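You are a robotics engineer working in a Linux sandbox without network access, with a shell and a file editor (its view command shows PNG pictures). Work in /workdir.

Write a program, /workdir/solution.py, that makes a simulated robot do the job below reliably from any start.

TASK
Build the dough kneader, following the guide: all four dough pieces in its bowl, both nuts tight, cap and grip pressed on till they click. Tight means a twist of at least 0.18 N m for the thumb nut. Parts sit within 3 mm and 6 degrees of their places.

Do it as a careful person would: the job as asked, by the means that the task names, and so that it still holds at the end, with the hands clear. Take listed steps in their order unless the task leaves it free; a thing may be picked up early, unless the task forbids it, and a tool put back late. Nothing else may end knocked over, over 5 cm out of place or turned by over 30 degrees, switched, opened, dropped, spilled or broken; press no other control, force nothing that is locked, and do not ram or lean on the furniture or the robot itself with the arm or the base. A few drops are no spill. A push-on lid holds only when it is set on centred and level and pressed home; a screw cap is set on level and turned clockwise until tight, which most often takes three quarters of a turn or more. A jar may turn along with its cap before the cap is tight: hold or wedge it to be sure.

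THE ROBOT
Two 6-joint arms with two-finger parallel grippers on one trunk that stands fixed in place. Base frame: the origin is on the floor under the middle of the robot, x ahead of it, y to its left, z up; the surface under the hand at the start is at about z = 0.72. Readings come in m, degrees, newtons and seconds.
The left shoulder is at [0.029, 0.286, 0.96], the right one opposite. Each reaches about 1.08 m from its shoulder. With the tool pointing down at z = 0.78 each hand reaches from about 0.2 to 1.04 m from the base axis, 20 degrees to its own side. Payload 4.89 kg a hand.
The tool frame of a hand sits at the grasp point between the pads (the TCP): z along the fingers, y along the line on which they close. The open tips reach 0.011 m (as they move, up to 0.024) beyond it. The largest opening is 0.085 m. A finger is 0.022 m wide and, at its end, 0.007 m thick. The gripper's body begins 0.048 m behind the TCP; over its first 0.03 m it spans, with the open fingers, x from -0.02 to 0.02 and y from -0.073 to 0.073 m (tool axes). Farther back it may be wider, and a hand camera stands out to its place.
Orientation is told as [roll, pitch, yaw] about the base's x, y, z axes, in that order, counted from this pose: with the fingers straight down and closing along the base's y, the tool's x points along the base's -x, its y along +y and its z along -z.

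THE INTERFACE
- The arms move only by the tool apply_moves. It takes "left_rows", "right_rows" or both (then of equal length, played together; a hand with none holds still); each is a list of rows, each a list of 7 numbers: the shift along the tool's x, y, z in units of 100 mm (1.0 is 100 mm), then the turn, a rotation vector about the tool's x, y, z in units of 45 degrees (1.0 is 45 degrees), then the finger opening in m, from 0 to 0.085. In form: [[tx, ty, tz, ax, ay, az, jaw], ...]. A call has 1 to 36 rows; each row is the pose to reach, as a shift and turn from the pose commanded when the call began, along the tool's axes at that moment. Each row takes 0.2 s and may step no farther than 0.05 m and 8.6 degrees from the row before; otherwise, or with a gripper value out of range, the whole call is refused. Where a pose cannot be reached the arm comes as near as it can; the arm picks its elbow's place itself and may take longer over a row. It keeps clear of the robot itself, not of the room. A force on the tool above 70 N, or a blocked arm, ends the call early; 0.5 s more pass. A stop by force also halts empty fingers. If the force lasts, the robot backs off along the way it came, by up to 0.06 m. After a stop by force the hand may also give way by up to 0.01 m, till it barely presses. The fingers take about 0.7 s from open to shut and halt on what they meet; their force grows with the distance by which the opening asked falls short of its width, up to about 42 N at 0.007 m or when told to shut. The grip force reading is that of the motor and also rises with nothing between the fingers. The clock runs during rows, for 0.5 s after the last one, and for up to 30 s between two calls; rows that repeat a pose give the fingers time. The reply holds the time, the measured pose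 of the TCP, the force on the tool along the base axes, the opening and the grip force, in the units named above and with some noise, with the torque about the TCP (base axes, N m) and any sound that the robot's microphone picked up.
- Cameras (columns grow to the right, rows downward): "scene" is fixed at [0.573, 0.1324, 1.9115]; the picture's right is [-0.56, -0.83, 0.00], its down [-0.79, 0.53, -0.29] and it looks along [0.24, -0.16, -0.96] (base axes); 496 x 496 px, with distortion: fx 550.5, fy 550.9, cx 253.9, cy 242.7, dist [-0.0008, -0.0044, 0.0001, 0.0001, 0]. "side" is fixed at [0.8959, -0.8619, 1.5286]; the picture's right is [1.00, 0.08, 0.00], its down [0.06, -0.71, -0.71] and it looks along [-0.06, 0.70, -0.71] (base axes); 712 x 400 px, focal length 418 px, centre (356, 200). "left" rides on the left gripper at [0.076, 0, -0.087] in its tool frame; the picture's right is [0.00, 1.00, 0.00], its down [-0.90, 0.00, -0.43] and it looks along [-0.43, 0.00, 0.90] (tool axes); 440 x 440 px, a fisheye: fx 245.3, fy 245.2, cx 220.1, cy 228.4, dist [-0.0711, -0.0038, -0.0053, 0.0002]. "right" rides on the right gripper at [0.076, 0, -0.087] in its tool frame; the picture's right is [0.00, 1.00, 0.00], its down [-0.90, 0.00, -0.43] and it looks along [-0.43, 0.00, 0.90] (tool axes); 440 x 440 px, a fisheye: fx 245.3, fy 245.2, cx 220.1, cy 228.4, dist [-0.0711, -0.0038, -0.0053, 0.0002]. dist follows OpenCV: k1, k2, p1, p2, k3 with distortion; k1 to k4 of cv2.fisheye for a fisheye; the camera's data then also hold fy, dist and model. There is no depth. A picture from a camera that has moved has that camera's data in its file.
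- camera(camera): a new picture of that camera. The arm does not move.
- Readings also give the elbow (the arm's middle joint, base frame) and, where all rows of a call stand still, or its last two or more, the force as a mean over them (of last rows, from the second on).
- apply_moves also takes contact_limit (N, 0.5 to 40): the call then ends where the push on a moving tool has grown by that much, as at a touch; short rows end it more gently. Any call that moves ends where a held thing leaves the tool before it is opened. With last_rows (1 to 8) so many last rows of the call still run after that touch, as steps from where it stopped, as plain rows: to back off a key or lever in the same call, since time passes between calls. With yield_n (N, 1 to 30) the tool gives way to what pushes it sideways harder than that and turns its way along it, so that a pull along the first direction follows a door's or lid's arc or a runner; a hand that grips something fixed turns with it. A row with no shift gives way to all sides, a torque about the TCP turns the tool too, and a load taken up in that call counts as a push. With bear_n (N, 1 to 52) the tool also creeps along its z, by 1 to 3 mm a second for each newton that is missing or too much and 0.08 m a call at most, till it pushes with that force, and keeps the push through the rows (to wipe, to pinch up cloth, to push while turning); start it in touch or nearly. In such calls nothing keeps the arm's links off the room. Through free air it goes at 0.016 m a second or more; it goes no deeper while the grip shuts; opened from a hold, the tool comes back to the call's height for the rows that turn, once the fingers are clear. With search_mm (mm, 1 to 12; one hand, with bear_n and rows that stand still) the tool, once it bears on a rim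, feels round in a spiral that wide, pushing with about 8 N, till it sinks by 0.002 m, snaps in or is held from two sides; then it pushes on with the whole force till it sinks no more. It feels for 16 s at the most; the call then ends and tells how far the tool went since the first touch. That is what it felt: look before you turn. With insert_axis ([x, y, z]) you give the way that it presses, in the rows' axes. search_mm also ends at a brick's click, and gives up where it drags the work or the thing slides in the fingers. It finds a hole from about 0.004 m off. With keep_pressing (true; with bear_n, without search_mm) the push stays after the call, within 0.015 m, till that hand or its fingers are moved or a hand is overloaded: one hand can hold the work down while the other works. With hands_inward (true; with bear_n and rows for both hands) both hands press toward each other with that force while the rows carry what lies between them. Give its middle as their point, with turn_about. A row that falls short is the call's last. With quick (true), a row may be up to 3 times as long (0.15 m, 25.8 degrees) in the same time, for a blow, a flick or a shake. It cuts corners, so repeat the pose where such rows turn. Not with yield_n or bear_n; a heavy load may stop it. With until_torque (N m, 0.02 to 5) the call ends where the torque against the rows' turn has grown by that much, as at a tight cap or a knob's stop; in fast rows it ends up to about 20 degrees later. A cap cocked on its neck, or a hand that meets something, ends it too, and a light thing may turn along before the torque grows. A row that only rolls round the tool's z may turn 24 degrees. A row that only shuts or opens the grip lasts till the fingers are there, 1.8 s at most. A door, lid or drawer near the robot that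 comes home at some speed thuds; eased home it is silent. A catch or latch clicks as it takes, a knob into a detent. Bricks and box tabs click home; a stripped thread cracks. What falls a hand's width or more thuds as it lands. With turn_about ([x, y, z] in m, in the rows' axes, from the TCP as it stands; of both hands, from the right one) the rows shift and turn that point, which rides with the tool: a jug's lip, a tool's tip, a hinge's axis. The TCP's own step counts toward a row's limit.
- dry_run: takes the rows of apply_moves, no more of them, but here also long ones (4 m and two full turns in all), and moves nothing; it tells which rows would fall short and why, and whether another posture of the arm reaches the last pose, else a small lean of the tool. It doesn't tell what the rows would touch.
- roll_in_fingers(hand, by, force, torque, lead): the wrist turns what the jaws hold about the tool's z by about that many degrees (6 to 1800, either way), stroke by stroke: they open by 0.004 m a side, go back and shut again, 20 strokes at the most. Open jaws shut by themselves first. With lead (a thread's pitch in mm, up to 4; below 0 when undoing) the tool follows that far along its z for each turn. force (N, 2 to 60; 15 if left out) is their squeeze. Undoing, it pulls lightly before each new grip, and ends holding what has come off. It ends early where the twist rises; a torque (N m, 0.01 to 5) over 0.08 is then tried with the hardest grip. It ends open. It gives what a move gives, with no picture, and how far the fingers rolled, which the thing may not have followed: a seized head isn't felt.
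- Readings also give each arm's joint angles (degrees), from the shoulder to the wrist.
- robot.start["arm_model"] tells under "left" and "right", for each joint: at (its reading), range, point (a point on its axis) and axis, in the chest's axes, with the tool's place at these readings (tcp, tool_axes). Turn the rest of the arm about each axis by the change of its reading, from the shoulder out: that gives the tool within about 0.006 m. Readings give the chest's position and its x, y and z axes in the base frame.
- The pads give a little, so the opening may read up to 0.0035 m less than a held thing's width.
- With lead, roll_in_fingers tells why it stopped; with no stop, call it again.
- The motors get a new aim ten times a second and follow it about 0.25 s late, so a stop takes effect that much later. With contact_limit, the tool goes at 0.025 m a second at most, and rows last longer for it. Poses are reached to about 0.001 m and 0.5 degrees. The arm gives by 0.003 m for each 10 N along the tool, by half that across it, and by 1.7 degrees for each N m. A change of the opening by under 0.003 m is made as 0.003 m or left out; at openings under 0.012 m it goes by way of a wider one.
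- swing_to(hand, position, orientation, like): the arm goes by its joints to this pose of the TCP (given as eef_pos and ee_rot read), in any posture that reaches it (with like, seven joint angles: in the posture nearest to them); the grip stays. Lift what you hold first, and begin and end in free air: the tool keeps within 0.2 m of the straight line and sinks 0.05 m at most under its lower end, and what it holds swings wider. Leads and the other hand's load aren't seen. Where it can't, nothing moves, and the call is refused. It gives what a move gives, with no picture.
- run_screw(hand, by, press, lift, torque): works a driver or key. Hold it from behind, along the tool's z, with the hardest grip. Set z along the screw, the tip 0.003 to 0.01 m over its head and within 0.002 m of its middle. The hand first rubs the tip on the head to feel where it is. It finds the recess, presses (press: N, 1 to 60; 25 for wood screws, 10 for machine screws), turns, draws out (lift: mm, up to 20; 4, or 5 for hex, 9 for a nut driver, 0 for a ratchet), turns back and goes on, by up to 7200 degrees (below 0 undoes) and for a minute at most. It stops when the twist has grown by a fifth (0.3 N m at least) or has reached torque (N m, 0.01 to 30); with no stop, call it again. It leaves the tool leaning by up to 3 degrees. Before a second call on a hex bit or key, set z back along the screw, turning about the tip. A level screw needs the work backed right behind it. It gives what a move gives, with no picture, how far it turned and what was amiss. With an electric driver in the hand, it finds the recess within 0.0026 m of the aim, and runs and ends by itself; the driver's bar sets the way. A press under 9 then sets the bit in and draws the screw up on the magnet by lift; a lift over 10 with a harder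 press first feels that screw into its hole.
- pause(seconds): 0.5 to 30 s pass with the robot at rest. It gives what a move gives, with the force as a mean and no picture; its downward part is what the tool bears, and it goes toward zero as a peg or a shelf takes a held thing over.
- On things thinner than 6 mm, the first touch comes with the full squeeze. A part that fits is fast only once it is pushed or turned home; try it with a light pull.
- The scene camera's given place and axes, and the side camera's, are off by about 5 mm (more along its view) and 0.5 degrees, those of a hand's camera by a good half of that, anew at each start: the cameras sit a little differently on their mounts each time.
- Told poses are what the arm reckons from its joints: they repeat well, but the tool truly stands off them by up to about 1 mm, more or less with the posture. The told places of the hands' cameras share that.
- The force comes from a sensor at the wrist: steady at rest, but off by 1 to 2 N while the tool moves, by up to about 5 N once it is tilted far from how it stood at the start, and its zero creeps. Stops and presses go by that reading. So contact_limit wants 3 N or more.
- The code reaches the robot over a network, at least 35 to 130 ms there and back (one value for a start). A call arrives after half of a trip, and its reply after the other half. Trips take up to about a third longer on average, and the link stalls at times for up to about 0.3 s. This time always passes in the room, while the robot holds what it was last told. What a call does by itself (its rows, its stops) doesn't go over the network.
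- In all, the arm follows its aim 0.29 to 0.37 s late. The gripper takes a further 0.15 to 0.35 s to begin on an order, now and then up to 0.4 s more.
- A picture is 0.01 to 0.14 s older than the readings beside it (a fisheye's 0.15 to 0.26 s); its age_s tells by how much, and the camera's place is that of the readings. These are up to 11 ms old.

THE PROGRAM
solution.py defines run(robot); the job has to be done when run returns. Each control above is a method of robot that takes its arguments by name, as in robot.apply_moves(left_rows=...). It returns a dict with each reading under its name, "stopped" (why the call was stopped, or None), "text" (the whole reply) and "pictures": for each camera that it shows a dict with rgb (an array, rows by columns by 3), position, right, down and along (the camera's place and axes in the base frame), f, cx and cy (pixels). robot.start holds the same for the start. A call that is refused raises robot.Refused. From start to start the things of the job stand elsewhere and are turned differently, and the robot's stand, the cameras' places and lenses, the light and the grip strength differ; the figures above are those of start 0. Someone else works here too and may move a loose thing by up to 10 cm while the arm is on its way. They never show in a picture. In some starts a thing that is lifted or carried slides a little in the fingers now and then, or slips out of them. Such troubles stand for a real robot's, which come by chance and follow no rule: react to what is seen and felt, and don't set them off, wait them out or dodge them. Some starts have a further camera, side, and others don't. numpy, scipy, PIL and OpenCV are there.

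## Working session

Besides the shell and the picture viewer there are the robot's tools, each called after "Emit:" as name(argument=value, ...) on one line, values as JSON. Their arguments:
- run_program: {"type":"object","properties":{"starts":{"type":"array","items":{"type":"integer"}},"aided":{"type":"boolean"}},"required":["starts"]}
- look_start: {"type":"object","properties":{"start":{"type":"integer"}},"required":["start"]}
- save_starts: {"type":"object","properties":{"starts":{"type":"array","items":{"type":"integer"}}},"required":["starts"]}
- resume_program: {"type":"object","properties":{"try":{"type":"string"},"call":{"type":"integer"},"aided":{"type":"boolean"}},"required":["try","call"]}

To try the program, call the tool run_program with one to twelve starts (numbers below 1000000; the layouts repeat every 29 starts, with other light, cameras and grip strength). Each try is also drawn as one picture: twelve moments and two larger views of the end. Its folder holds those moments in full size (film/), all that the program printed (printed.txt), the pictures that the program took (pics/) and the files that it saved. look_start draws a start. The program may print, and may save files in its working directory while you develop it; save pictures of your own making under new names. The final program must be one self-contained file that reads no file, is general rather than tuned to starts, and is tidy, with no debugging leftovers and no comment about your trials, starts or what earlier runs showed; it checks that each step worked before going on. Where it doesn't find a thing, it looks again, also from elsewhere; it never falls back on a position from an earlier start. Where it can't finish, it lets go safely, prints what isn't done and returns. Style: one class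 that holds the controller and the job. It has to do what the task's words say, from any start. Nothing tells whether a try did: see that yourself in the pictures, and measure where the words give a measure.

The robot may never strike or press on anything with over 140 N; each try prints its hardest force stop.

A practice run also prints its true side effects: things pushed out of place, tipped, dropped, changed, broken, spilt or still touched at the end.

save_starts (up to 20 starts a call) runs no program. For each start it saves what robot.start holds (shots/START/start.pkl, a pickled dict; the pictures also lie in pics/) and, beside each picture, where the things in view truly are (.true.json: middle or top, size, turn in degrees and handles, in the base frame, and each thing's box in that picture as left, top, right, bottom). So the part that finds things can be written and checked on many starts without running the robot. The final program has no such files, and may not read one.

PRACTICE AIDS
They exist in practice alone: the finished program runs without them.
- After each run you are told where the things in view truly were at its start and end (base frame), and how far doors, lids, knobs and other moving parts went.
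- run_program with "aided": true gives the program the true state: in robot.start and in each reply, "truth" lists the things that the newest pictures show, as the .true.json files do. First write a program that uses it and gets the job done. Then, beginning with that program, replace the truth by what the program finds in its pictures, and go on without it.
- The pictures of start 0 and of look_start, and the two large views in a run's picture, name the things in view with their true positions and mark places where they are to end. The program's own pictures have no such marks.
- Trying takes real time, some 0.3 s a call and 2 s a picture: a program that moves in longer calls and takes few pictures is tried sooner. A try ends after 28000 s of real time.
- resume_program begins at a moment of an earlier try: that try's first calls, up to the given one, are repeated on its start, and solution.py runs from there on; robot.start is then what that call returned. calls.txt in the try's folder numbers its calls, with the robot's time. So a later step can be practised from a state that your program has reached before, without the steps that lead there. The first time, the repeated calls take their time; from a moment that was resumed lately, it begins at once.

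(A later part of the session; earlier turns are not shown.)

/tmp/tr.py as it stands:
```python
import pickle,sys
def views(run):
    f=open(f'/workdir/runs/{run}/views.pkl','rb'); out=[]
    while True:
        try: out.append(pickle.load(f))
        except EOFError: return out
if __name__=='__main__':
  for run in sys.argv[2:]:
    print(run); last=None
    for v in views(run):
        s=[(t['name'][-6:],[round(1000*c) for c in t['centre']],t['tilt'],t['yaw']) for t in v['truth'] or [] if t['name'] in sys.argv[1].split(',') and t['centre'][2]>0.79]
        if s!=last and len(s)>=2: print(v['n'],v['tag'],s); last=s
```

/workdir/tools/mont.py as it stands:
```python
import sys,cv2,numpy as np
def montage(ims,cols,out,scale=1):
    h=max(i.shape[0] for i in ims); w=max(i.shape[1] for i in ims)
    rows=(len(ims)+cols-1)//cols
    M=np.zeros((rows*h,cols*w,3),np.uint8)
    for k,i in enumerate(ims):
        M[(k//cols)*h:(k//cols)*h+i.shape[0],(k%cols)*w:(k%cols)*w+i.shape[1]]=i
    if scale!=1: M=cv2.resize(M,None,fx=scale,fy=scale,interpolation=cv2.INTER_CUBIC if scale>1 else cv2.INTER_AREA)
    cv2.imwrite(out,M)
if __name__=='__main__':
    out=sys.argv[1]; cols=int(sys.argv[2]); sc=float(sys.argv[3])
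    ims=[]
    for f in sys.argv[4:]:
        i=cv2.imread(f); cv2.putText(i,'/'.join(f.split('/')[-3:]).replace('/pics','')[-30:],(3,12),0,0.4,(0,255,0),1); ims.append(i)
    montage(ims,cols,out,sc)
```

Emit:
run_program(starts=[322,323,324,325,326,327,328,329,330,331,332,333])

```text
start 322: the program ran to its end; ended at 1738 s after 596 calls; force stops 0; side effects: none; picture: runs/048_start322/film.png
truly, at the start (base frame, m): kneader base middle [0.822, -0.1, 0.798], turned -90.0 degrees; kneader bowl middle [0.882, 0.155, 0.769], turned -90.0 degrees; dough paddle middle [0.917, -0.325, 0.797], turned -90.0 degrees; dough piece middle [0.728, 0.242, 0.745], turned 50.0 degrees; dough piece middle [0.659, 0.319, 0.745], turned -37.0 degrees; dough piece middle [0.699, 0.142, 0.745], turned 27.0 degrees; dough piece middle [0.61, -0.044, 0.736], turned 161.0 degrees; cross bar middle [0.79, -0.457, 0.735], turned 102.0 degrees; brass bush middle [0.686, -0.515, 0.739], turned -157.0 degrees; crank arm middle [0.687, -0.227, 0.747], turned 125.0 degrees; thumb nut middle [0.984, -0.401, 0.738], turned -169.0 degrees; thumb nut middle [0.962, -0.536, 0.738], turned 15.0 degrees; red cap middle [0.604, -0.583, 0.727], turned -98.0 degrees; wooden grip middle [0.806, 0.305, 0.741], turned 91.0 degrees
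truly, at the end (base frame, m): kneader base middle [0.822, -0.1, 0.798], turned -90.0 degrees; kneader bowl middle [0.821, -0.101, 0.789], turned -57.0 degrees; dough paddle middle [0.822, -0.101, 0.821], turned -90.0 degrees; dough piece middle [0.795, -0.07, 0.769], turned 10.0 degrees; dough piece middle [0.852, -0.129, 0.769], turned -157.0 degrees; dough piece middle [0.797, -0.127, 0.769], turned 78.0 degrees; dough piece middle [0.85, -0.07, 0.769], turned -165.0 degrees; cross bar middle [0.821, -0.1, 0.849], turned -90.0 degrees; brass bush middle [0.822, -0.101, 0.854], turned -130.0 degrees; crank arm middle [0.821, -0.132, 0.883], turned -90.0 degrees; thumb nut middle [0.822, -0.206, 0.864], turned -177.0 degrees; thumb nut middle [0.822, 0.006, 0.864], turned 36.0 degrees; red cap middle [0.822, -0.102, 0.889], turned 37.0 degrees; wooden grip middle [0.821, -0.163, 0.901], turned 161.0 degrees; napkin middle [0.611, 0.489, 0.72], its own corners [[0.478, 0.625, 0.721], [0.474, 0.365, 0.721], [0.737, 0.358, 0.721], [0.741, 0.618, 0.722]], 100% lying open; kitchen scale tare button middle [0.225, -0.689, 0.779], slid to -0.0 (shut 0.0, open 0.002)
truly, parts that move: kitchen scale tare button slides from 0 (shut) to 2 (open) mm: -0 at the start, -0 to -0 on the way, -0 at the end
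The kneader is built.

start 323: the program ran to its end; ended at 561 s after 193 calls; force stops 0; side effects: none; picture: runs/048_start323/film.png
truly, at the start (base frame, m): kneader base middle [0.753, -0.104, 0.798], turned 92.0 degrees; kneader bowl middle [0.882, 0.155, 0.769], turned -90.0 degrees; dough paddle middle [0.917, -0.325, 0.797], turned -90.0 degrees; dough piece middle [0.644, 0.245, 0.74], turned 154.0 degrees; dough piece middle [0.645, 0.317, 0.74], turned -86.0 degrees; dough piece middle [0.704, 0.144, 0.745], turned 171.0 degrees; dough piece middle [0.69, 0.075, 0.745], turned -69.0 degrees; cross bar middle [0.822, -0.39, 0.735], turned -90.0 degrees; brass bush middle [0.682, -0.395, 0.739], turned 96.0 degrees; crank arm middle [0.728, -0.289, 0.747], turned 163.0 degrees; thumb nut middle [1.013, -0.388, 0.733], turned -83.0 degrees; thumb nut middle [0.976, -0.513, 0.738], turned 85.0 degrees; red cap middle [0.585, -0.501, 0.727], turned 174.0 degrees; wooden grip middle [0.834, 0.264, 0.741], turned -96.0 degrees; grey work board middle [0.822, -0.1, 0.724], turned -90.0 degrees
truly, at the end (base frame, m): kneader base middle [0.753, -0.104, 0.798], turned 92.0 degrees; kneader bowl middle [0.882, 0.155, 0.769], turned -90.0 degrees; dough paddle middle [0.917, -0.325, 0.797], turned -90.0 degrees; dough piece middle [0.644, 0.245, 0.74], turned 154.0 degrees; dough piece middle [0.645, 0.317, 0.74], turned -86.0 degrees; dough piece middle [0.704, 0.144, 0.745], turned 171.0 degrees; dough piece middle [0.69, 0.075, 0.745], turned -69.0 degrees; cross bar middle [0.822, -0.39, 0.735], turned -90.0 degrees; brass bush middle [0.682, -0.395, 0.739], turned 96.0 degrees; crank arm middle [0.728, -0.289, 0.747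], turned 163.0 degrees; thumb nut middle [1.013, -0.388, 0.733], turned -83.0 degrees; thumb nut middle [0.976, -0.513, 0.738], turned 85.0 degrees; red cap middle [0.585, -0.501, 0.727], turned 174.0 degrees; wooden grip middle [0.834, 0.264, 0.741], turned -96.0 degrees; napkin middle [0.612, 0.488, 0.72], its own corners [[0.478, 0.625, 0.721], [0.474, 0.365, 0.721], [0.737, 0.357, 0.721], [0.741, 0.617, 0.722]], 100% lying open; kitchen scale tare button middle [0.225, -0.689, 0.779], slid to -0.0 (shut 0.0, open 0.002)
truly, parts that move: kitchen scale tare button slides from 0 (shut) to 2 (open) mm: -0 at the start, -0 to -0 on the way, -0 at the end
Not done: base, bowl, paddle, dough, dough, dough, dough, bar, nut, nut, bush, crank, cap, grip (the base is not to be found).

start 324: the program ran to its end; ended at 1877 s after 664 calls; force stops 0; side effects: none; picture: runs/048_start324/film.png
truly, at the start (base frame, m): kneader base middle [0.815, -0.122, 0.798], turned -176.0 degrees; kneader bowl middle [0.882, 0.105, 0.769], turned -90.0 degrees; dough paddle middle [0.917, -0.375, 0.797], turned -90.0 degrees; dough piece middle [0.771, 0.234, 0.745], turned -63.0 degrees; dough piece middle [0.646, 0.26, 0.74], turned -67.0 degrees; dough piece middle [0.724, 0.078, 0.745], turned -101.0 degrees; dough piece middle [0.597, -0.07, 0.736], turned 37.0 degrees; cross bar middle [0.822, -0.44, 0.735], turned -90.0 degrees; brass bush middle [0.637, -0.464, 0.734], turned 25.0 degrees; crank arm middle [0.669, -0.293, 0.747], turned 44.0 degrees; thumb nut middle [0.989, -0.595, 0.733], turned 50.0 degrees; thumb nut middle [0.918, -0.606, 0.733], turned 173.0 degrees; red cap middle [0.733, -0.512, 0.736], turned -110.0 degrees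; wooden grip middle [0.906, 0.23, 0.741], turned -8.0 degrees
truly, at the end (base frame, m): kneader base middle [0.781, -0.121, 0.798], turned -175.0 degrees; kneader bowl middle [0.781, -0.12, 0.789], turned -110.0 degrees; dough paddle middle [0.782, -0.12, 0.821], turned 5.0 degrees; dough piece middle [0.755, -0.151, 0.769], turned -14.0 degrees; dough piece middle [0.757, -0.095, 0.769], turned -96.0 degrees; dough piece middle [0.811, -0.093, 0.769], turned -24.0 degrees; dough piece middle [0.814, -0.143, 0.769], turned -32.0 degrees; cross bar middle [0.781, -0.121, 0.849], turned 5.0 degrees; brass bush middle [0.782, -0.12, 0.854], turned 98.0 degrees; crank arm middle [0.813, -0.119, 0.883], turned 4.0 degrees; thumb nut middle [0.675, -0.13, 0.864], turned 122.0 degrees; thumb nut middle [0.886, -0.112, 0.864], turned -161.0 degrees; red cap middle [0.783, -0.12, 0.889], turned -74.0 degrees; wooden grip middle [0.843, -0.116, 0.901], turned -23.0 degrees; napkin middle [0.612, 0.438, 0.72], its own corners [[0.478, 0.575, 0.721], [0.474, 0.315, 0.721], [0.737, 0.307, 0.721], [0.741, 0.567, 0.722]], 100% lying open; kitchen scale tare button middle [0.225, -0.739, 0.779], slid to -0.0 (shut 0.0, open 0.002)
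truly, parts that move: kitchen scale tare button slides from 0 (shut) to 2 (open) mm: -0 at the start, -0 to -0 on the way, -0 at the end
Setback: the bowl seems to have moved.
The kneader is built.

start 325: the program ran to its end; ended at 1749 s after 622 calls; force stops 0; side effects: none; picture: runs/048_start325/film.png
truly, at the start (base frame, m): kneader base middle [0.772, -0.1, 0.798], turned -90.0 degrees; kneader bowl middle [0.832, 0.155, 0.769], turned -90.0 degrees; dough paddle middle [0.867, -0.325, 0.797], turned -90.0 degrees; dough piece middle [0.704, 0.288, 0.745], turned -52.0 degrees; dough piece middle [0.546, 0.312, 0.736], turned -91.0 degrees; dough piece middle [0.591, 0.137, 0.74], turned 5.0 degrees; dough piece middle [0.648, -0.114, 0.745], turned 7.0 degrees; cross bar middle [0.776, -0.377, 0.735], turned -74.0 degrees; brass bush middle [0.632, -0.43, 0.739], turned -177.0 degrees; crank arm middle [0.646, -0.221, 0.747], turned -89.0 degrees; thumb nut middle [0.935, -0.431, 0.738], turned 82.0 degrees; thumb nut middle [0.886, -0.534, 0.738], turned -83.0 degrees; red cap middle [0.647, -0.38, 0.736], turned -175.0 degrees; wooden grip middle [0.81, 0.315, 0.741], turned 28.0 degrees; orange t-shirt middle [0.793, -0.696, 0.752], its own corners (two of the hem, then the upper outer ends) [[0.714, -0.7, 0.721], [0.786, -0.692, 0.721], [0.842, -0.794, 0.721], [0.738, -0.619, 0.721]], the middle of its top edge [0.877, -0.718, 0.725], 21% lying open
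truly, at the end (base frame, m): kneader base middle [0.772, -0.1, 0.798], turned -90.0 degrees; kneader bowl middle [0.773, -0.099, 0.789], turned -123.0 degrees; dough paddle middle [0.774, -0.1, 0.821], turned -90.0 degrees; dough piece middle [0.738, -0.08, 0.769], turned -110.0 degrees; dough piece middle [0.804, -0.121, 0.769], turned 139.0 degrees; dough piece middle [0.8, -0.068, 0.769], turned 48.0 degrees; dough piece middle [0.746, -0.127, 0.769], turned 35.0 degrees; cross bar middle [0.773, -0.099, 0.849], turned 90.0 degrees; brass bush middle [0.774, -0.099, 0.854], turned -151.0 degrees; crank arm middle [0.775, -0.13, 0.883], turned -90.0 degrees; thumb nut middle [0.772, 0.006, 0.864], turned 99.0 degrees; thumb nut middle [0.772, -0.206, 0.864], turned -81.0 degrees; red cap middle [0.774, -0.1, 0.889], turned -110.0 degrees; wooden grip middle [0.775, -0.161, 0.901], turned 11.0 degrees; napkin middle [0.561, 0.489, 0.72], its own corners [[0.428, 0.625, 0.721], [0.424, 0.365, 0.721], [0.687, 0.358, 0.721], [0.691, 0.618, 0.722]], 100% lying open; kitchen scale tare button middle [0.175, -0.689, 0.779], slid to -0.0 (shut 0.0, open 0.002)
truly, parts that move: kitchen scale tare button slides from 0 (shut) to 2 (open) mm: -0 at the start, -0 to -0 on the way, -0 at the end
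Setback: stopped in row 17 (left hand): the held thing left the tool; the commanded pose is now the measured one.
The kneader is built.

start 326: the program ran to its end; ended at 1987 s after 715 calls; force stops 0; side effects: none; picture: runs/048_start326/film.png
truly, at the start (base frame, m): kneader base middle [0.801, -0.165, 0.798], turned -6.0 degrees; kneader bowl middle [0.882, 0.105, 0.769], turned -90.0 degrees; dough paddle middle [0.917, -0.375, 0.797], turned -90.0 degrees; dough piece middle [0.568, 0.146, 0.736], turned 8.0 degrees; dough piece middle [0.639, 0.253, 0.739], turned -133.0 degrees; dough piece middle [0.644, 0.103, 0.74], turned 112.0 degrees; dough piece middle [0.598, 0.0, 0.736], turned -172.0 degrees; cross bar middle [0.791, -0.503, 0.735], turned -96.0 degrees; brass bush middle [0.67, -0.637, 0.73], turned -1.0 degrees; crank arm middle [0.61, -0.357, 0.738], turned 87.0 degrees; thumb nut middle [1.005, -0.478, 0.729], turned 76.0 degrees; thumb nut middle [0.93, -0.58, 0.738], turned -13.0 degrees; red cap middle [0.708, -0.643, 0.727], turned 137.0 degrees; wooden grip middle [0.85, 0.271, 0.741], turned -157.0 degrees
truly, at the end (base frame, m): kneader base middle [0.801, -0.166, 0.798], turned -5.0 degrees; kneader bowl middle [0.801, -0.166, 0.789], turned -92.0 degrees; dough paddle middle [0.802, -0.167, 0.821], turned -8.0 degrees; dough piece middle [0.772, -0.186, 0.769], turned 32.0 degrees; dough piece middle [0.83, -0.147, 0.769], turned 120.0 degrees; dough piece middle [0.778, -0.141, 0.769], turned 54.0 degrees; dough piece middle [0.826, -0.197, 0.769], turned 107.0 degrees; cross bar middle [0.801, -0.166, 0.849], turned -5.0 degrees; brass bush middle [0.802, -0.167, 0.854], turned -59.0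 degrees; crank arm middle [0.833, -0.171, 0.883], turned -8.0 degrees; thumb nut middle [0.906, -0.176, 0.864], turned 75.0 degrees; thumb nut middle [0.695, -0.155, 0.864], turned 5.0 degrees; red cap middle [0.803, -0.167, 0.889], turned -122.0 degrees; wooden grip middle [0.863, -0.175, 0.901], turned 159.0 degrees; napkin middle [0.612, 0.438, 0.72], its own corners [[0.478, 0.575, 0.721], [0.474, 0.315, 0.721], [0.737, 0.307, 0.721], [0.741, 0.567, 0.722]], 100% lying open; kitchen scale tare button middle [0.225, -0.739, 0.779], slid to -0.0 (shut 0.0, open 0.002)
truly, parts that move: kitchen scale tare button slides from 0 (shut) to 2 (open) mm: -0 at the start, -0 to -0 on the way, -0 at the end
The kneader is built.

start 327: the program ran to its end; ended at 1790 s after 636 calls; force stops 0; side effects: none; picture: runs/048_start327/film.png
truly, at the start (base frame, m): kneader base middle [0.822, -0.1, 0.798], turned -90.0 degrees; kneader bowl middle [0.882, 0.155, 0.769], turned -90.0 degrees; dough paddle middle [0.917, -0.325, 0.797], turned -90.0 degrees; dough piece middle [0.597, 0.274, 0.736], turned -139.0 degrees; dough piece middle [0.751, 0.294, 0.745], turned -134.0 degrees; dough piece middle [0.629, 0.099, 0.736], turned 88.0 degrees; dough piece middle [0.698, -0.245, 0.745], turned 98.0 degrees; cross bar middle [0.805, -0.466, 0.735], turned -104.0 degrees; brass bush middle [0.713, -0.538, 0.739], turned -2.0 degrees; crank arm middle [0.615, -0.189, 0.738], turned -97.0 degrees; thumb nut middle [0.97, -0.455, 0.738], turned 6.0 degrees; thumb nut middle [0.983, -0.346, 0.738], turned -150.0 degrees; red cap middle [0.584, -0.577, 0.727], turned 81.0 degrees; wooden grip middle [0.903, 0.305, 0.741], turned -104.0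 degrees
truly, at the end (base frame, m): kneader base middle [0.822, -0.1, 0.798], turned -90.0 degrees; kneader bowl middle [0.821, -0.1, 0.789], turned -61.0 degrees; dough paddle middle [0.822, -0.101, 0.821], turned -92.0 degrees; dough piece middle [0.795, -0.124, 0.769], turned -101.0 degrees; dough piece middle [0.85, -0.128, 0.769], turned 125.0 degrees; dough piece middle [0.796, -0.069, 0.769], turned 54.0 degrees; dough piece middle [0.851, -0.074, 0.769], turned 145.0 degrees; cross bar middle [0.823, -0.1, 0.849], turned -90.0 degrees; brass bush middle [0.822, -0.1, 0.854], turned 44.0 degrees; crank arm middle [0.822, -0.131, 0.883], turned -91.0 degrees; thumb nut middle [0.822, -0.206, 0.864], turned 8.0 degrees; thumb nut middle [0.822, 0.006, 0.864], turned -142.0 degrees; red cap middle [0.822, -0.101, 0.889], turned 80.0 degrees; wooden grip middle [0.821, -0.162, 0.901], turned 162.0 degrees; napkin middle [0.612, 0.488, 0.72], its own corners [[0.478, 0.625, 0.721], [0.474, 0.365, 0.721], [0.737, 0.357, 0.721], [0.741, 0.617, 0.722]], 100% lying open; kitchen scale tare button middle [0.225, -0.689, 0.779], slid to -0.0 (shut 0.0, open 0.002)
truly, parts that move: kitchen scale tare button slides from 0 (shut) to 2 (open) mm: -0 at the start, -0 to -0 on the way, -0 at the end
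Setback: the dough seems to have moved.
Setback: the cap slipped out of the fingers.
The kneader is built.

start 328: the program ran to its end; ended at 2546 s after 959 calls; force stops 0; side effects: none; picture: runs/048_start328/film.png
truly, at the start (base frame, m): kneader base middle [0.872, -0.05, 0.798], turned -90.0 degrees; kneader bowl middle [0.917, 0.212, 0.769], turned 99.0 degrees; dough paddle middle [0.967, -0.275, 0.797], turned -90.0 degrees; dough piece middle [0.694, 0.214, 0.74], turned -42.0 degrees; dough piece middle [0.695, 0.339, 0.74], turned 15.0 degrees; dough piece middle [0.779, 0.179, 0.745], turned 57.0 degrees; dough piece middle [0.695, -0.015, 0.74], turned -121.0 degrees; cross bar middle [0.872, -0.34, 0.735], turned -90.0 degrees; brass bush middle [0.707, -0.536, 0.73], turned 82.0 degrees; crank arm middle [0.754, -0.174, 0.747], turned -97.0 degrees; thumb nut middle [1.016, -0.431, 0.738], turned -89.0 degrees; thumb nut middle [1.01, -0.484, 0.738], turned -67.0 degrees; red cap middle [0.728, -0.411, 0.736], turned 133.0 degrees; wooden grip middle [0.933, 0.436, 0.732], turned -126.0 degrees
truly, at the end (base frame, m): kneader base middle [0.844, -0.068, 0.798], turned -76.0 degrees; kneader bowl middle [0.845, -0.069, 0.789], turned 80.0 degrees; dough paddle middle [0.845, -0.07, 0.821], turned -75.0 degrees; dough piece middle [0.815, -0.052, 0.769], turned -75.0 degrees; dough piece middle [0.829, -0.099, 0.769], turned 57.0 degrees; dough piece middle [0.862, -0.039, 0.769], turned -39.0 degrees; dough piece middle [0.883, -0.084, 0.773], turned -141.0 degrees; cross bar middle [0.844, -0.069, 0.849], turned 104.0 degrees; brass bush middle [0.845, -0.07, 0.854], turned 168.0 degrees; crank arm middle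 [0.854, -0.099, 0.883], turned -74.0 degrees; thumb nut middle [0.819, 0.035, 0.864], turned -49.0 degrees; thumb nut middle [0.87, -0.171, 0.864], turned -63.0 degrees; red cap middle [0.846, -0.07, 0.889], turned 166.0 degrees; wooden grip middle [0.862, -0.129, 0.901], turned -134.0 degrees; kitchen scale tare button middle [0.275, -0.639, 0.779], slid to -0.0 (shut 0.0, open 0.002); kitchen scale middle [0.33, -0.725, 0.769], turned 180.0 degrees
truly, parts that move: kitchen scale tare button slides from 0 (shut) to 2 (open) mm: -0 at the start, -0 to -0 on the way, -0 at the end
Setback: the dough does not come loose.
Setback: the grip slipped out of the fingers.
The kneader is built.

start 329: the program ran to its end; ended at 1517 s after 516 calls; force stops 0; side effects: none; picture: runs/048_start329/film.png
truly, at the start (base frame, m): kneader base middle [0.546, -0.546, 0.798], turned -135.0 degrees; kneader bowl middle [0.769, -0.408, 0.769], turned -135.0 degrees; dough paddle middle [0.454, -0.772, 0.797], turned -135.0 degrees; dough piece middle [0.606, -0.158, 0.736], turned 151.0 degrees; dough piece middle [0.676, -0.264, 0.745], turned -92.0 degrees; dough piece middle [0.552, -0.22, 0.736], turned -48.0 degrees; dough piece middle [0.532, -0.308, 0.74], turned 83.0 degrees; cross bar middle [0.341, -0.751, 0.735], turned -135.0 degrees; brass bush middle [0.235, -0.653, 0.739], turned -72.0 degrees; crank arm middle [0.35, -0.491, 0.744], turned 66.0 degrees; thumb nut middle [0.387, -0.878, 0.738], turned -35.0 degrees; thumb nut middle [0.332, -0.954, 0.738], turned -55.0 degrees; red cap middle [0.154, -0.752, 0.736], turned -94.0 degrees; wooden grip middle [0.876, -0.298, 0.741], turned -132.0 degrees; orange t-shirt middle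 [0.14, -0.982, 0.752], its own corners (two of the hem, then the upper outer ends) [[0.08, -0.929, 0.721], [0.137, -0.974, 0.721], [0.105, -1.086, 0.721], [0.155, -0.889, 0.721]], the middle of its top edge [0.183, -1.057, 0.725], 21% lying open; napkin middle [0.813, 0.019, 0.72], its own corners [[0.815, 0.21, 0.721], [0.628, 0.029, 0.721], [0.809, -0.162, 0.721], [0.996, 0.019, 0.722]], 100% lying open
truly, at the end (base frame, m): kneader base middle [0.546, -0.546, 0.798], turned -135.0 degrees; kneader bowl middle [0.546, -0.545, 0.789], turned -151.0 degrees; dough paddle middle [0.546, -0.545, 0.821], turned -135.0 degrees; dough piece middle [0.548, -0.583, 0.769], turned 60.0 degrees; dough piece middle [0.507, -0.544, 0.769], turned -99.0 degrees; dough piece middle [0.544, -0.505, 0.769], turned -135.0 degrees; dough piece middle [0.587, -0.55, 0.769], turned 94.0 degrees; cross bar middle [0.546, -0.546, 0.849], turned 45.0 degrees; brass bush middle [0.547, -0.545, 0.854], turned -44.0 degrees; crank arm middle [0.525, -0.567, 0.883], turned -135.0 degrees; thumb nut middle [0.471, -0.621, 0.864], turned -23.0 degrees; thumb nut middle [0.621, -0.471, 0.864], turned -15.0 degrees; red cap middle [0.546, -0.546, 0.889], turned -19.0 degrees; wooden grip middle [0.503, -0.59, 0.901], turned 128.0 degrees; grey work board middle [0.546, -0.546, 0.724], turned -135.0 degrees; kneader guide middle [0.732, -0.732, 0.853], turned -135.0 degrees
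The kneader is built.

start 330: the program ran to its end; ended at 1705 s after 581 calls; force stops 0; side effects: none; picture: runs/048_start330/film.png
truly, at the start (base frame, m): kneader base middle [0.822, -0.05, 0.798], turned -90.0 degrees; kneader bowl middle [0.882, 0.205, 0.769], turned -90.0 degrees; dough paddle middle [0.917, -0.275, 0.797], turned -90.0 degrees; dough piece middle [0.675, 0.366, 0.745], turned 36.0 degrees; dough piece middle [0.596, 0.295, 0.735], turned 61.0 degrees; dough piece middle [0.668, 0.155, 0.745], turned -151.0 degrees; dough piece middle [0.699, -0.061, 0.745], turned 45.0 degrees; cross bar middle [0.822, -0.34, 0.735], turned -90.0 degrees; brass bush middle [0.735, -0.504, 0.734], turned -159.0 degrees; crank arm middle [0.658, -0.203, 0.747], turned -30.0 degrees; thumb nut middle [0.969, -0.393, 0.738], turned 80.0 degrees; thumb nut middle [0.917, -0.45, 0.738], turned -90.0 degrees; red cap middle [0.685, -0.413, 0.736], turned 103.0 degrees; wooden grip middle [0.765, 0.449, 0.732], turned 113.0 degrees
truly, at the end (base frame, m): kneader base middle [0.819, -0.071, 0.798], turned -88.0 degrees; kneader bowl middle [0.818, -0.07, 0.789], turned -59.0 degrees; dough paddle middle [0.819, -0.071, 0.821], turned -88.0 degrees; dough piece middle [0.844, -0.044, 0.769], turned 99.0 degrees; dough piece middle [0.796, -0.098, 0.768], turned 94.0 degrees; dough piece middle [0.79, -0.043, 0.769], turned -179.0 degrees; dough piece middle [0.845, -0.1, 0.769], turned -30.0 degrees; cross bar middle [0.818, -0.071, 0.849], turned 92.0 degrees; brass bush middle [0.819, -0.072, 0.854], turned -33.0 degrees; crank arm middle [0.82, -0.103, 0.883], turned -88.0 degrees; thumb nut middle [0.815, 0.035, 0.864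], turned 85.0 degrees; thumb nut middle [0.822, -0.177, 0.864], turned -83.0 degrees; red cap middle [0.819, -0.073, 0.889], turned -166.0 degrees; wooden grip middle [0.821, -0.134, 0.9], turned 30.0 degrees; napkin middle [0.612, 0.538, 0.72], its own corners [[0.478, 0.675, 0.721], [0.474, 0.415, 0.721], [0.737, 0.407, 0.721], [0.741, 0.667, 0.722]], 100% lying open; kitchen scale tare button middle [0.225, -0.639, 0.779], slid to -0.0 (shut 0.0, open 0.002)
truly, parts that move: kitchen scale tare button slides from 0 (shut) to 2 (open) mm: -0 at the start, -0 to -0 on the way, -0 at the end
The kneader is built.

start 331: the program ran to its end; ended at 2624 s after 972 calls; force stops 0; side effects: kn grip on the floor; picture: runs/048_start331/film.png
truly, at the start (base frame, m): kneader base middle [0.755, -0.153, 0.798], turned -91.0 degrees; kneader bowl middle [0.825, 0.13, 0.769], turned -94.0 degrees; dough paddle middle [0.867, -0.375, 0.797], turned -90.0 degrees; dough piece middle [0.595, 0.185, 0.74], turned 113.0 degrees; dough piece middle [0.622, 0.258, 0.745], turned 118.0 degrees; dough piece middle [0.617, 0.076, 0.745], turned -48.0 degrees; dough piece middle [0.592, -0.106, 0.74], turned -134.0 degrees; cross bar middle [0.772, -0.44, 0.735], turned -90.0 degrees; brass bush middle [0.526, -0.463, 0.73], turned -178.0 degrees; crank arm middle [0.579, -0.198, 0.743], turned -127.0 degrees; thumb nut middle [0.912, -0.469, 0.738], turned 48.0 degrees; thumb nut middle [0.933, -0.414, 0.738], turned -111.0 degrees; red cap middle [0.644, -0.572, 0.736], turned -112.0 degrees; wooden grip middle [0.849, 0.261, 0.741], turned -129.0 degrees
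truly, at the end (base frame, m): kneader base middle [0.755, -0.153, 0.798], turned -91.0 degrees; kneader bowl middle [0.755, -0.152, 0.789], turned -125.0 degrees; dough paddle middle [0.756, -0.152, 0.821], turned -92.0 degrees; dough piece middle [0.734, -0.126, 0.769], turned 77.0 degrees; dough piece middle [0.78, -0.129, 0.769], turned 177.0 degrees; dough piece middle [0.729, -0.176, 0.769], turned 29.0 degrees; dough piece middle [0.781, -0.185, 0.769], turned -179.0 degrees; cross bar middle [0.756, -0.152, 0.849], turned 89.0 degrees; brass bush middle [0.756, -0.152, 0.854], turned -149.0 degrees; crank arm middle [0.754, -0.183, 0.883], turned -92.0 degrees; thumb nut middle [0.752, -0.259, 0.864], turned 47.0 degrees; thumb nut middle [0.757, -0.047, 0.864], turned -93.0 degrees; red cap middle [0.755, -0.153, 0.889], turned -66.0 degrees; wooden grip middle [0.461, -0.158, 0.012], turned 3.0 degrees; napkin middle [0.561, 0.439, 0.72], its own corners [[0.428, 0.575, 0.721], [0.424, 0.315, 0.721], [0.687, 0.308, 0.721], [0.691, 0.568, 0.722]], 100% lying open; kitchen scale tare button middle [0.175, -0.739, 0.779], slid to -0.0 (shut 0.0, open 0.002)
truly, parts that move: kitchen scale tare button slides from 0 (shut) to 2 (open) mm: -0 at the start, -0 to -0 on the way, -0 at the end
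Setback: the paddle slipped out of the fingers.
Setback: something is in the hand's way.
Setback: the dough seems to have moved.
Setback: the fingers missed the dough.
Setback: the grip slipped out of the fingers.
Not done: grip (the grip is not to be found).

start 332: the program ran to its end; ended at 2477 s after 947 calls; force stops 0; side effects: none; picture: runs/048_start332/film.png
truly, at the start (base frame, m): kneader base middle [0.846, -0.068, 0.798], turned 1.0 degrees; kneader bowl middle [0.932, 0.155, 0.769], turned -90.0 degrees; dough paddle middle [0.967, -0.325, 0.797], turned -90.0 degrees; dough piece middle [0.801, 0.191, 0.745], turned 109.0 degrees; dough piece middle [0.677, 0.199, 0.736], turned -166.0 degrees; dough piece middle [0.781, 0.108, 0.745], turned -125.0 degrees; dough piece middle [0.713, 0.067, 0.745], turned -52.0 degrees; cross bar middle [0.872, -0.39, 0.735], turned -90.0 degrees; brass bush middle [0.726, -0.399, 0.739], turned -136.0 degrees; crank arm middle [0.74, -0.187, 0.747], turned 177.0 degrees; thumb nut middle [0.979, -0.506, 0.738], turned -77.0 degrees; thumb nut middle [1.014, -0.45, 0.738], turned -50.0 degrees; red cap middle [0.632, -0.468, 0.727], turned 86.0 degrees; wooden grip middle [0.956, 0.333, 0.741], turned 15.0 degrees
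truly, at the end (base frame, m): kneader base middle [0.759, -0.067, 0.797], turned 1.0 degrees; kneader bowl middle [0.76, -0.066, 0.788], turned -143.0 degrees; dough paddle middle [0.759, -0.066, 0.82], turned 4.0 degrees; dough piece middle [0.728, -0.091, 0.767], turned 159.0 degrees; dough piece middle [0.733, -0.035, 0.767], turned 150.0 degrees; dough piece middle [0.789, -0.093, 0.768], turned -153.0 degrees; dough piece middle [0.788, -0.038, 0.768], turned 37.0 degrees; cross bar middle [0.758, -0.067, 0.848], turned 1.0 degrees; brass bush middle [0.759, -0.066, 0.853], turned 13.0 degrees; crank arm middle [0.789, -0.064, 0.882], turned 4.0 degrees; thumb nut middle [0.865, -0.065, 0.864], turned -107.0 degrees; thumb nut middle [0.653, -0.069, 0.861], turned -29.0 degrees; red cap middle [0.759, -0.066, 0.887], turned 130.0 degrees; wooden grip middle [0.819, -0.061, 0.901], turned -80.0 degrees; kitchen scale tare button middle [0.275, -0.689, 0.779], slid to -0.0 (shut 0.0, open 0.002); napkin middle [0.662, 0.488, 0.72], its own corners [[0.528, 0.625, 0.721], [0.524, 0.364, 0.721], [0.787, 0.357, 0.721], [0.791, 0.617, 0.722]], 100% lying open
truly, parts that move: kitchen scale tare button slides from 0 (shut) to 2 (open) mm: -0 at the start, -0 to -0 on the way, -0 at the end
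Setback: the bowl slipped out of the fingers.
Setback: the nut slipped out of the fingers.
Setback: the bush slipped out of the fingers.
The kneader is built.

start 333: the program ran to its end; ended at 2177 s after 818 calls; force stops 0; side effects: none; picture: runs/048_start333/film.png
truly, at the start (base frame, m): kneader base middle [0.723, -0.185, 0.794], turned -5.0 degrees; kneader bowl middle [0.982, 0.105, 0.769], turned -90.0 degrees; dough paddle middle [1.017, -0.375, 0.797], turned -90.0 degrees; dough piece middle [0.661, 0.17, 0.736], turned -129.0 degrees; dough piece middle [0.797, 0.178, 0.745], turned 60.0 degrees; dough piece middle [0.822, 0.096, 0.745], turned 50.0 degrees; dough piece middle [0.811, -0.016, 0.745], turned 17.0 degrees; cross bar middle [0.914, -0.474, 0.735], turned 101.0 degrees; brass bush middle [0.738, -0.534, 0.734], turned -26.0 degrees; crank arm middle [0.763, -0.335, 0.747], turned -45.0 degrees; thumb nut middle [1.08, -0.533, 0.738], turned -42.0 degrees; thumb nut middle [1.075, -0.471, 0.738], turned -152.0 degrees; red cap middle [0.773, -0.626, 0.727], turned 143.0 degrees; wooden grip middle [0.933, 0.345, 0.732], turned -54.0 degrees
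truly, at the end (base frame, m): kneader base middle [0.722, -0.185, 0.794], turned -5.0 degrees; kneader bowl middle [0.722, -0.184, 0.785], turned -141.0 degrees; dough paddle middle [0.721, -0.184, 0.817], turned -6.0 degrees; dough piece middle [0.743, -0.212, 0.766], turned 156.0 degrees; dough piece middle [0.697, -0.151, 0.764], turned -2.0 degrees; dough piece middle [0.75, -0.163, 0.767], turned 103.0 degrees; dough piece middle [0.686, -0.202, 0.764], turned 24.0 degrees; cross bar middle [0.718, -0.185, 0.845], turned 175.0 degrees; brass bush middle [0.719, -0.184, 0.851], turned 65.0 degrees; crank arm middle [0.748, -0.188, 0.881], turned -6.0 degrees; thumb nut middle [0.613, -0.176, 0.856], turned -39.0 degrees; thumb nut middle [0.824, -0.193, 0.865], turned -147.0 degrees; red cap middle [0.718, -0.184, 0.885], turned 90.0 degrees; wooden grip middle [0.778, -0.191, 0.9], turned -97.0 degrees; kitchen scale tare button middle [0.325, -0.739, 0.779], slid to -0.0 (shut 0.0, open 0.002); napkin middle [0.711, 0.439, 0.72], its own corners [[0.578, 0.575, 0.721], [0.574, 0.315, 0.721], [0.837, 0.308, 0.721], [0.841, 0.568, 0.722]], 100% lying open
truly, parts that move: kitchen scale tare button slides from 0 (shut) to 2 (open) mm: -0 at the start, -0 to -0 on the way, -0 at the end
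Setback: the grip slipped out of the fingers.
The kneader is built.
```

View /workdir/runs/048_start323/film.png

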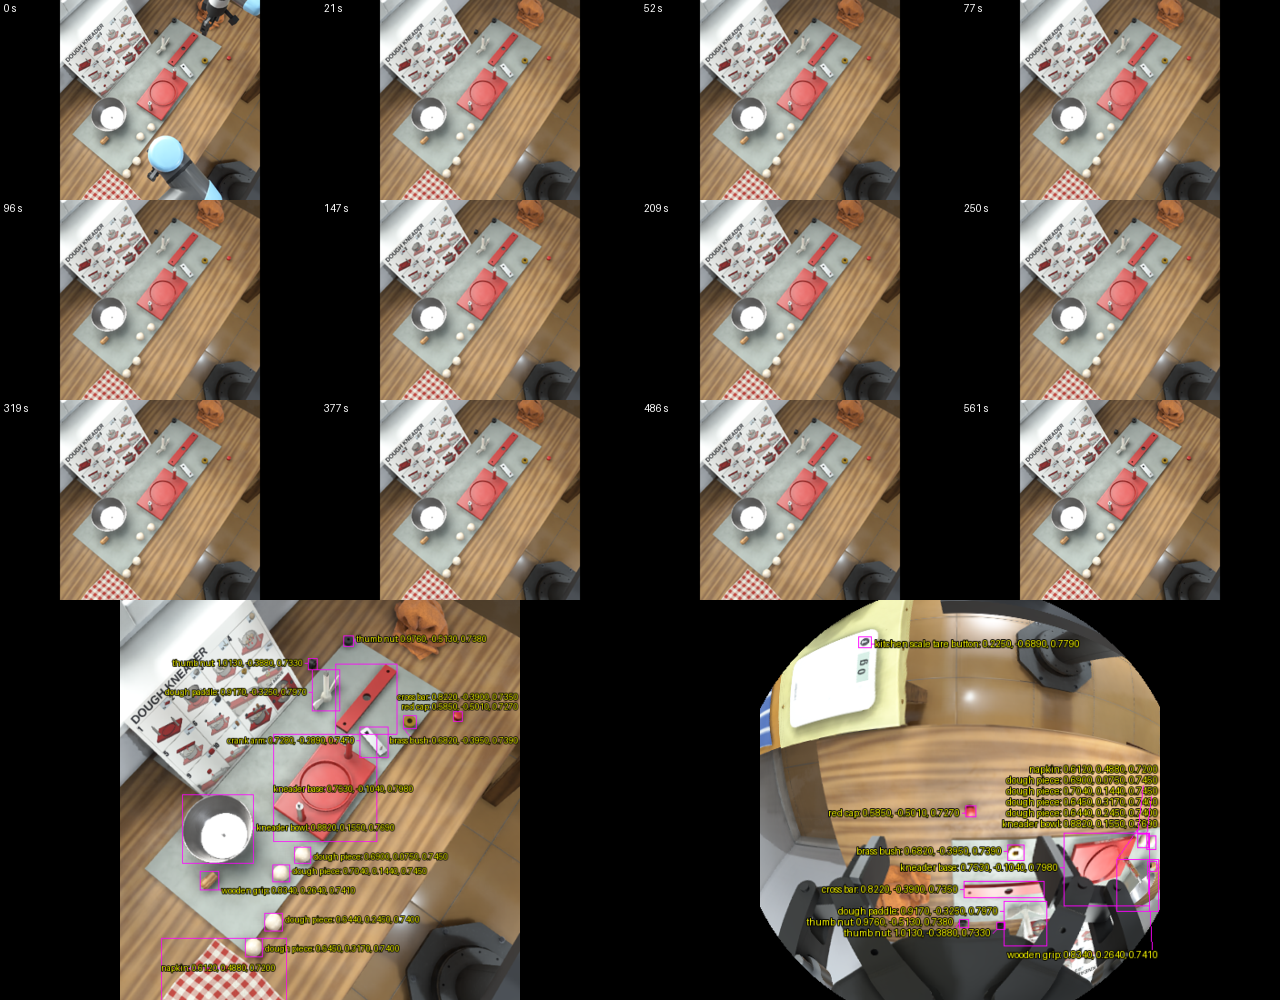

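```bash
cd /workdir; cat tools/pic.py; cat /tmp/gb.py; grep camera runs/048_start323/calls.txt | awk '{printf "%s ", $1}'; echo; ls runs/048_start323/pics | head -8
```

```text
import sys,glob,cv2
sys.path.insert(0,'/workdir/tools')
from mont import montage
def picfile(run,call):
    calls=[int(l.split()[0]) for l in open(f'/workdir/runs/{run}/calls.txt') if l.split()[-1]=='camera']
    files=sorted((f for f in glob.glob(f'/workdir/runs/{run}/pics/*.png') if not f.split('/')[-1].startswith('000')),key=lambda f:int(f.split('/')[-1].split('_')[0]))
    calls=calls[-len(files):]
    k=max(i for i,c in enumerate(calls) if c<=call)
    return files[k],calls[k]
if __name__=='__main__':
    ims=[]
    for a in sys.argv[3:]:
        run,cs=a.split(':')
        for c in cs.split(','):
            f,c=picfile(run,int(c)); i=cv2.imread(f); cv2.putText(i,f'{run} #{c}',(3,14),0,0.5,(0,255,0),1); ims.append(i)
    montage(ims,int(sys.argv[1]),'/workdir/v/a.png',float(sys.argv[2]))
import sys; sys.path.insert(0,'/workdir/tools'); sys.path.insert(0,'/tmp')
from full import *
from tr import views
from pic import picfile
def view_of(run,v):
    f,c=picfile(run,v['n']); assert c==v['n']
    p=dict(v['p'],rgb=cv2.imread(f)[:,:,::-1]); m=make_mount(); m.pose=v['mount']
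    return make_view(p,v['tool'],v['w'],m)
if __name__=='__main__':
  for run in sys.argv[1:]:
    for v in views(run):
        if v['tag']!='check_hold': continue
        T=[(make_thing(k,p),pl,l,h) for k,p,pl,l,h in v['things']]
        base=T[0][0]
        if np.linalg.norm((v['tool'][:3,3]-centre(base))[:2])>0.13: continue
        held=make_thing(v['held'],v['tool']@v['in_hand']); view=view_of(run,v)
        out=[]
        for off in ((0,0),(0.012,0.012),(-0.03,0.02),(0.05,-0.05)):
            S=shift(*off,0)
            firm=[make_thing(t.kind,S@t.pose) for t,pl,l,h in T if pl and not h and t.kind in FIRM]
            b=make_thing('base',S@base.pose); c=centre(b)
            fit(b,[view],(4,2),[held],np.eye(6)[:,[0,1,5]],give=(0.003,0.005),riders=firm)
            out.append(f'{b.match:.2f}/{np.linalg.norm(centre(b)-c)*1000:.1f}')
        print(run,v['n'],v['held'],*out,flush=True)
4 7 9 11 13 15 17 20 23 26 28 30 32 34 36 38 40 42 45 47 49 51 53 55 57 60 62 64 66 68 70 73 76 78 81 83 85 87 89 91 93 95 98 100 103 106 108 110 112 114 116 119 122 124 127 129 131 133 135 137 139 141 144 146 149 151 153 155 157 159 161 164 167 169 172 174 176 178 180 182 184 186 189 191 
000_left.json
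000_left.png
000_right.json
000_right.png
000_scene.json
000_scene.png
000_side.json
000_side.png
```

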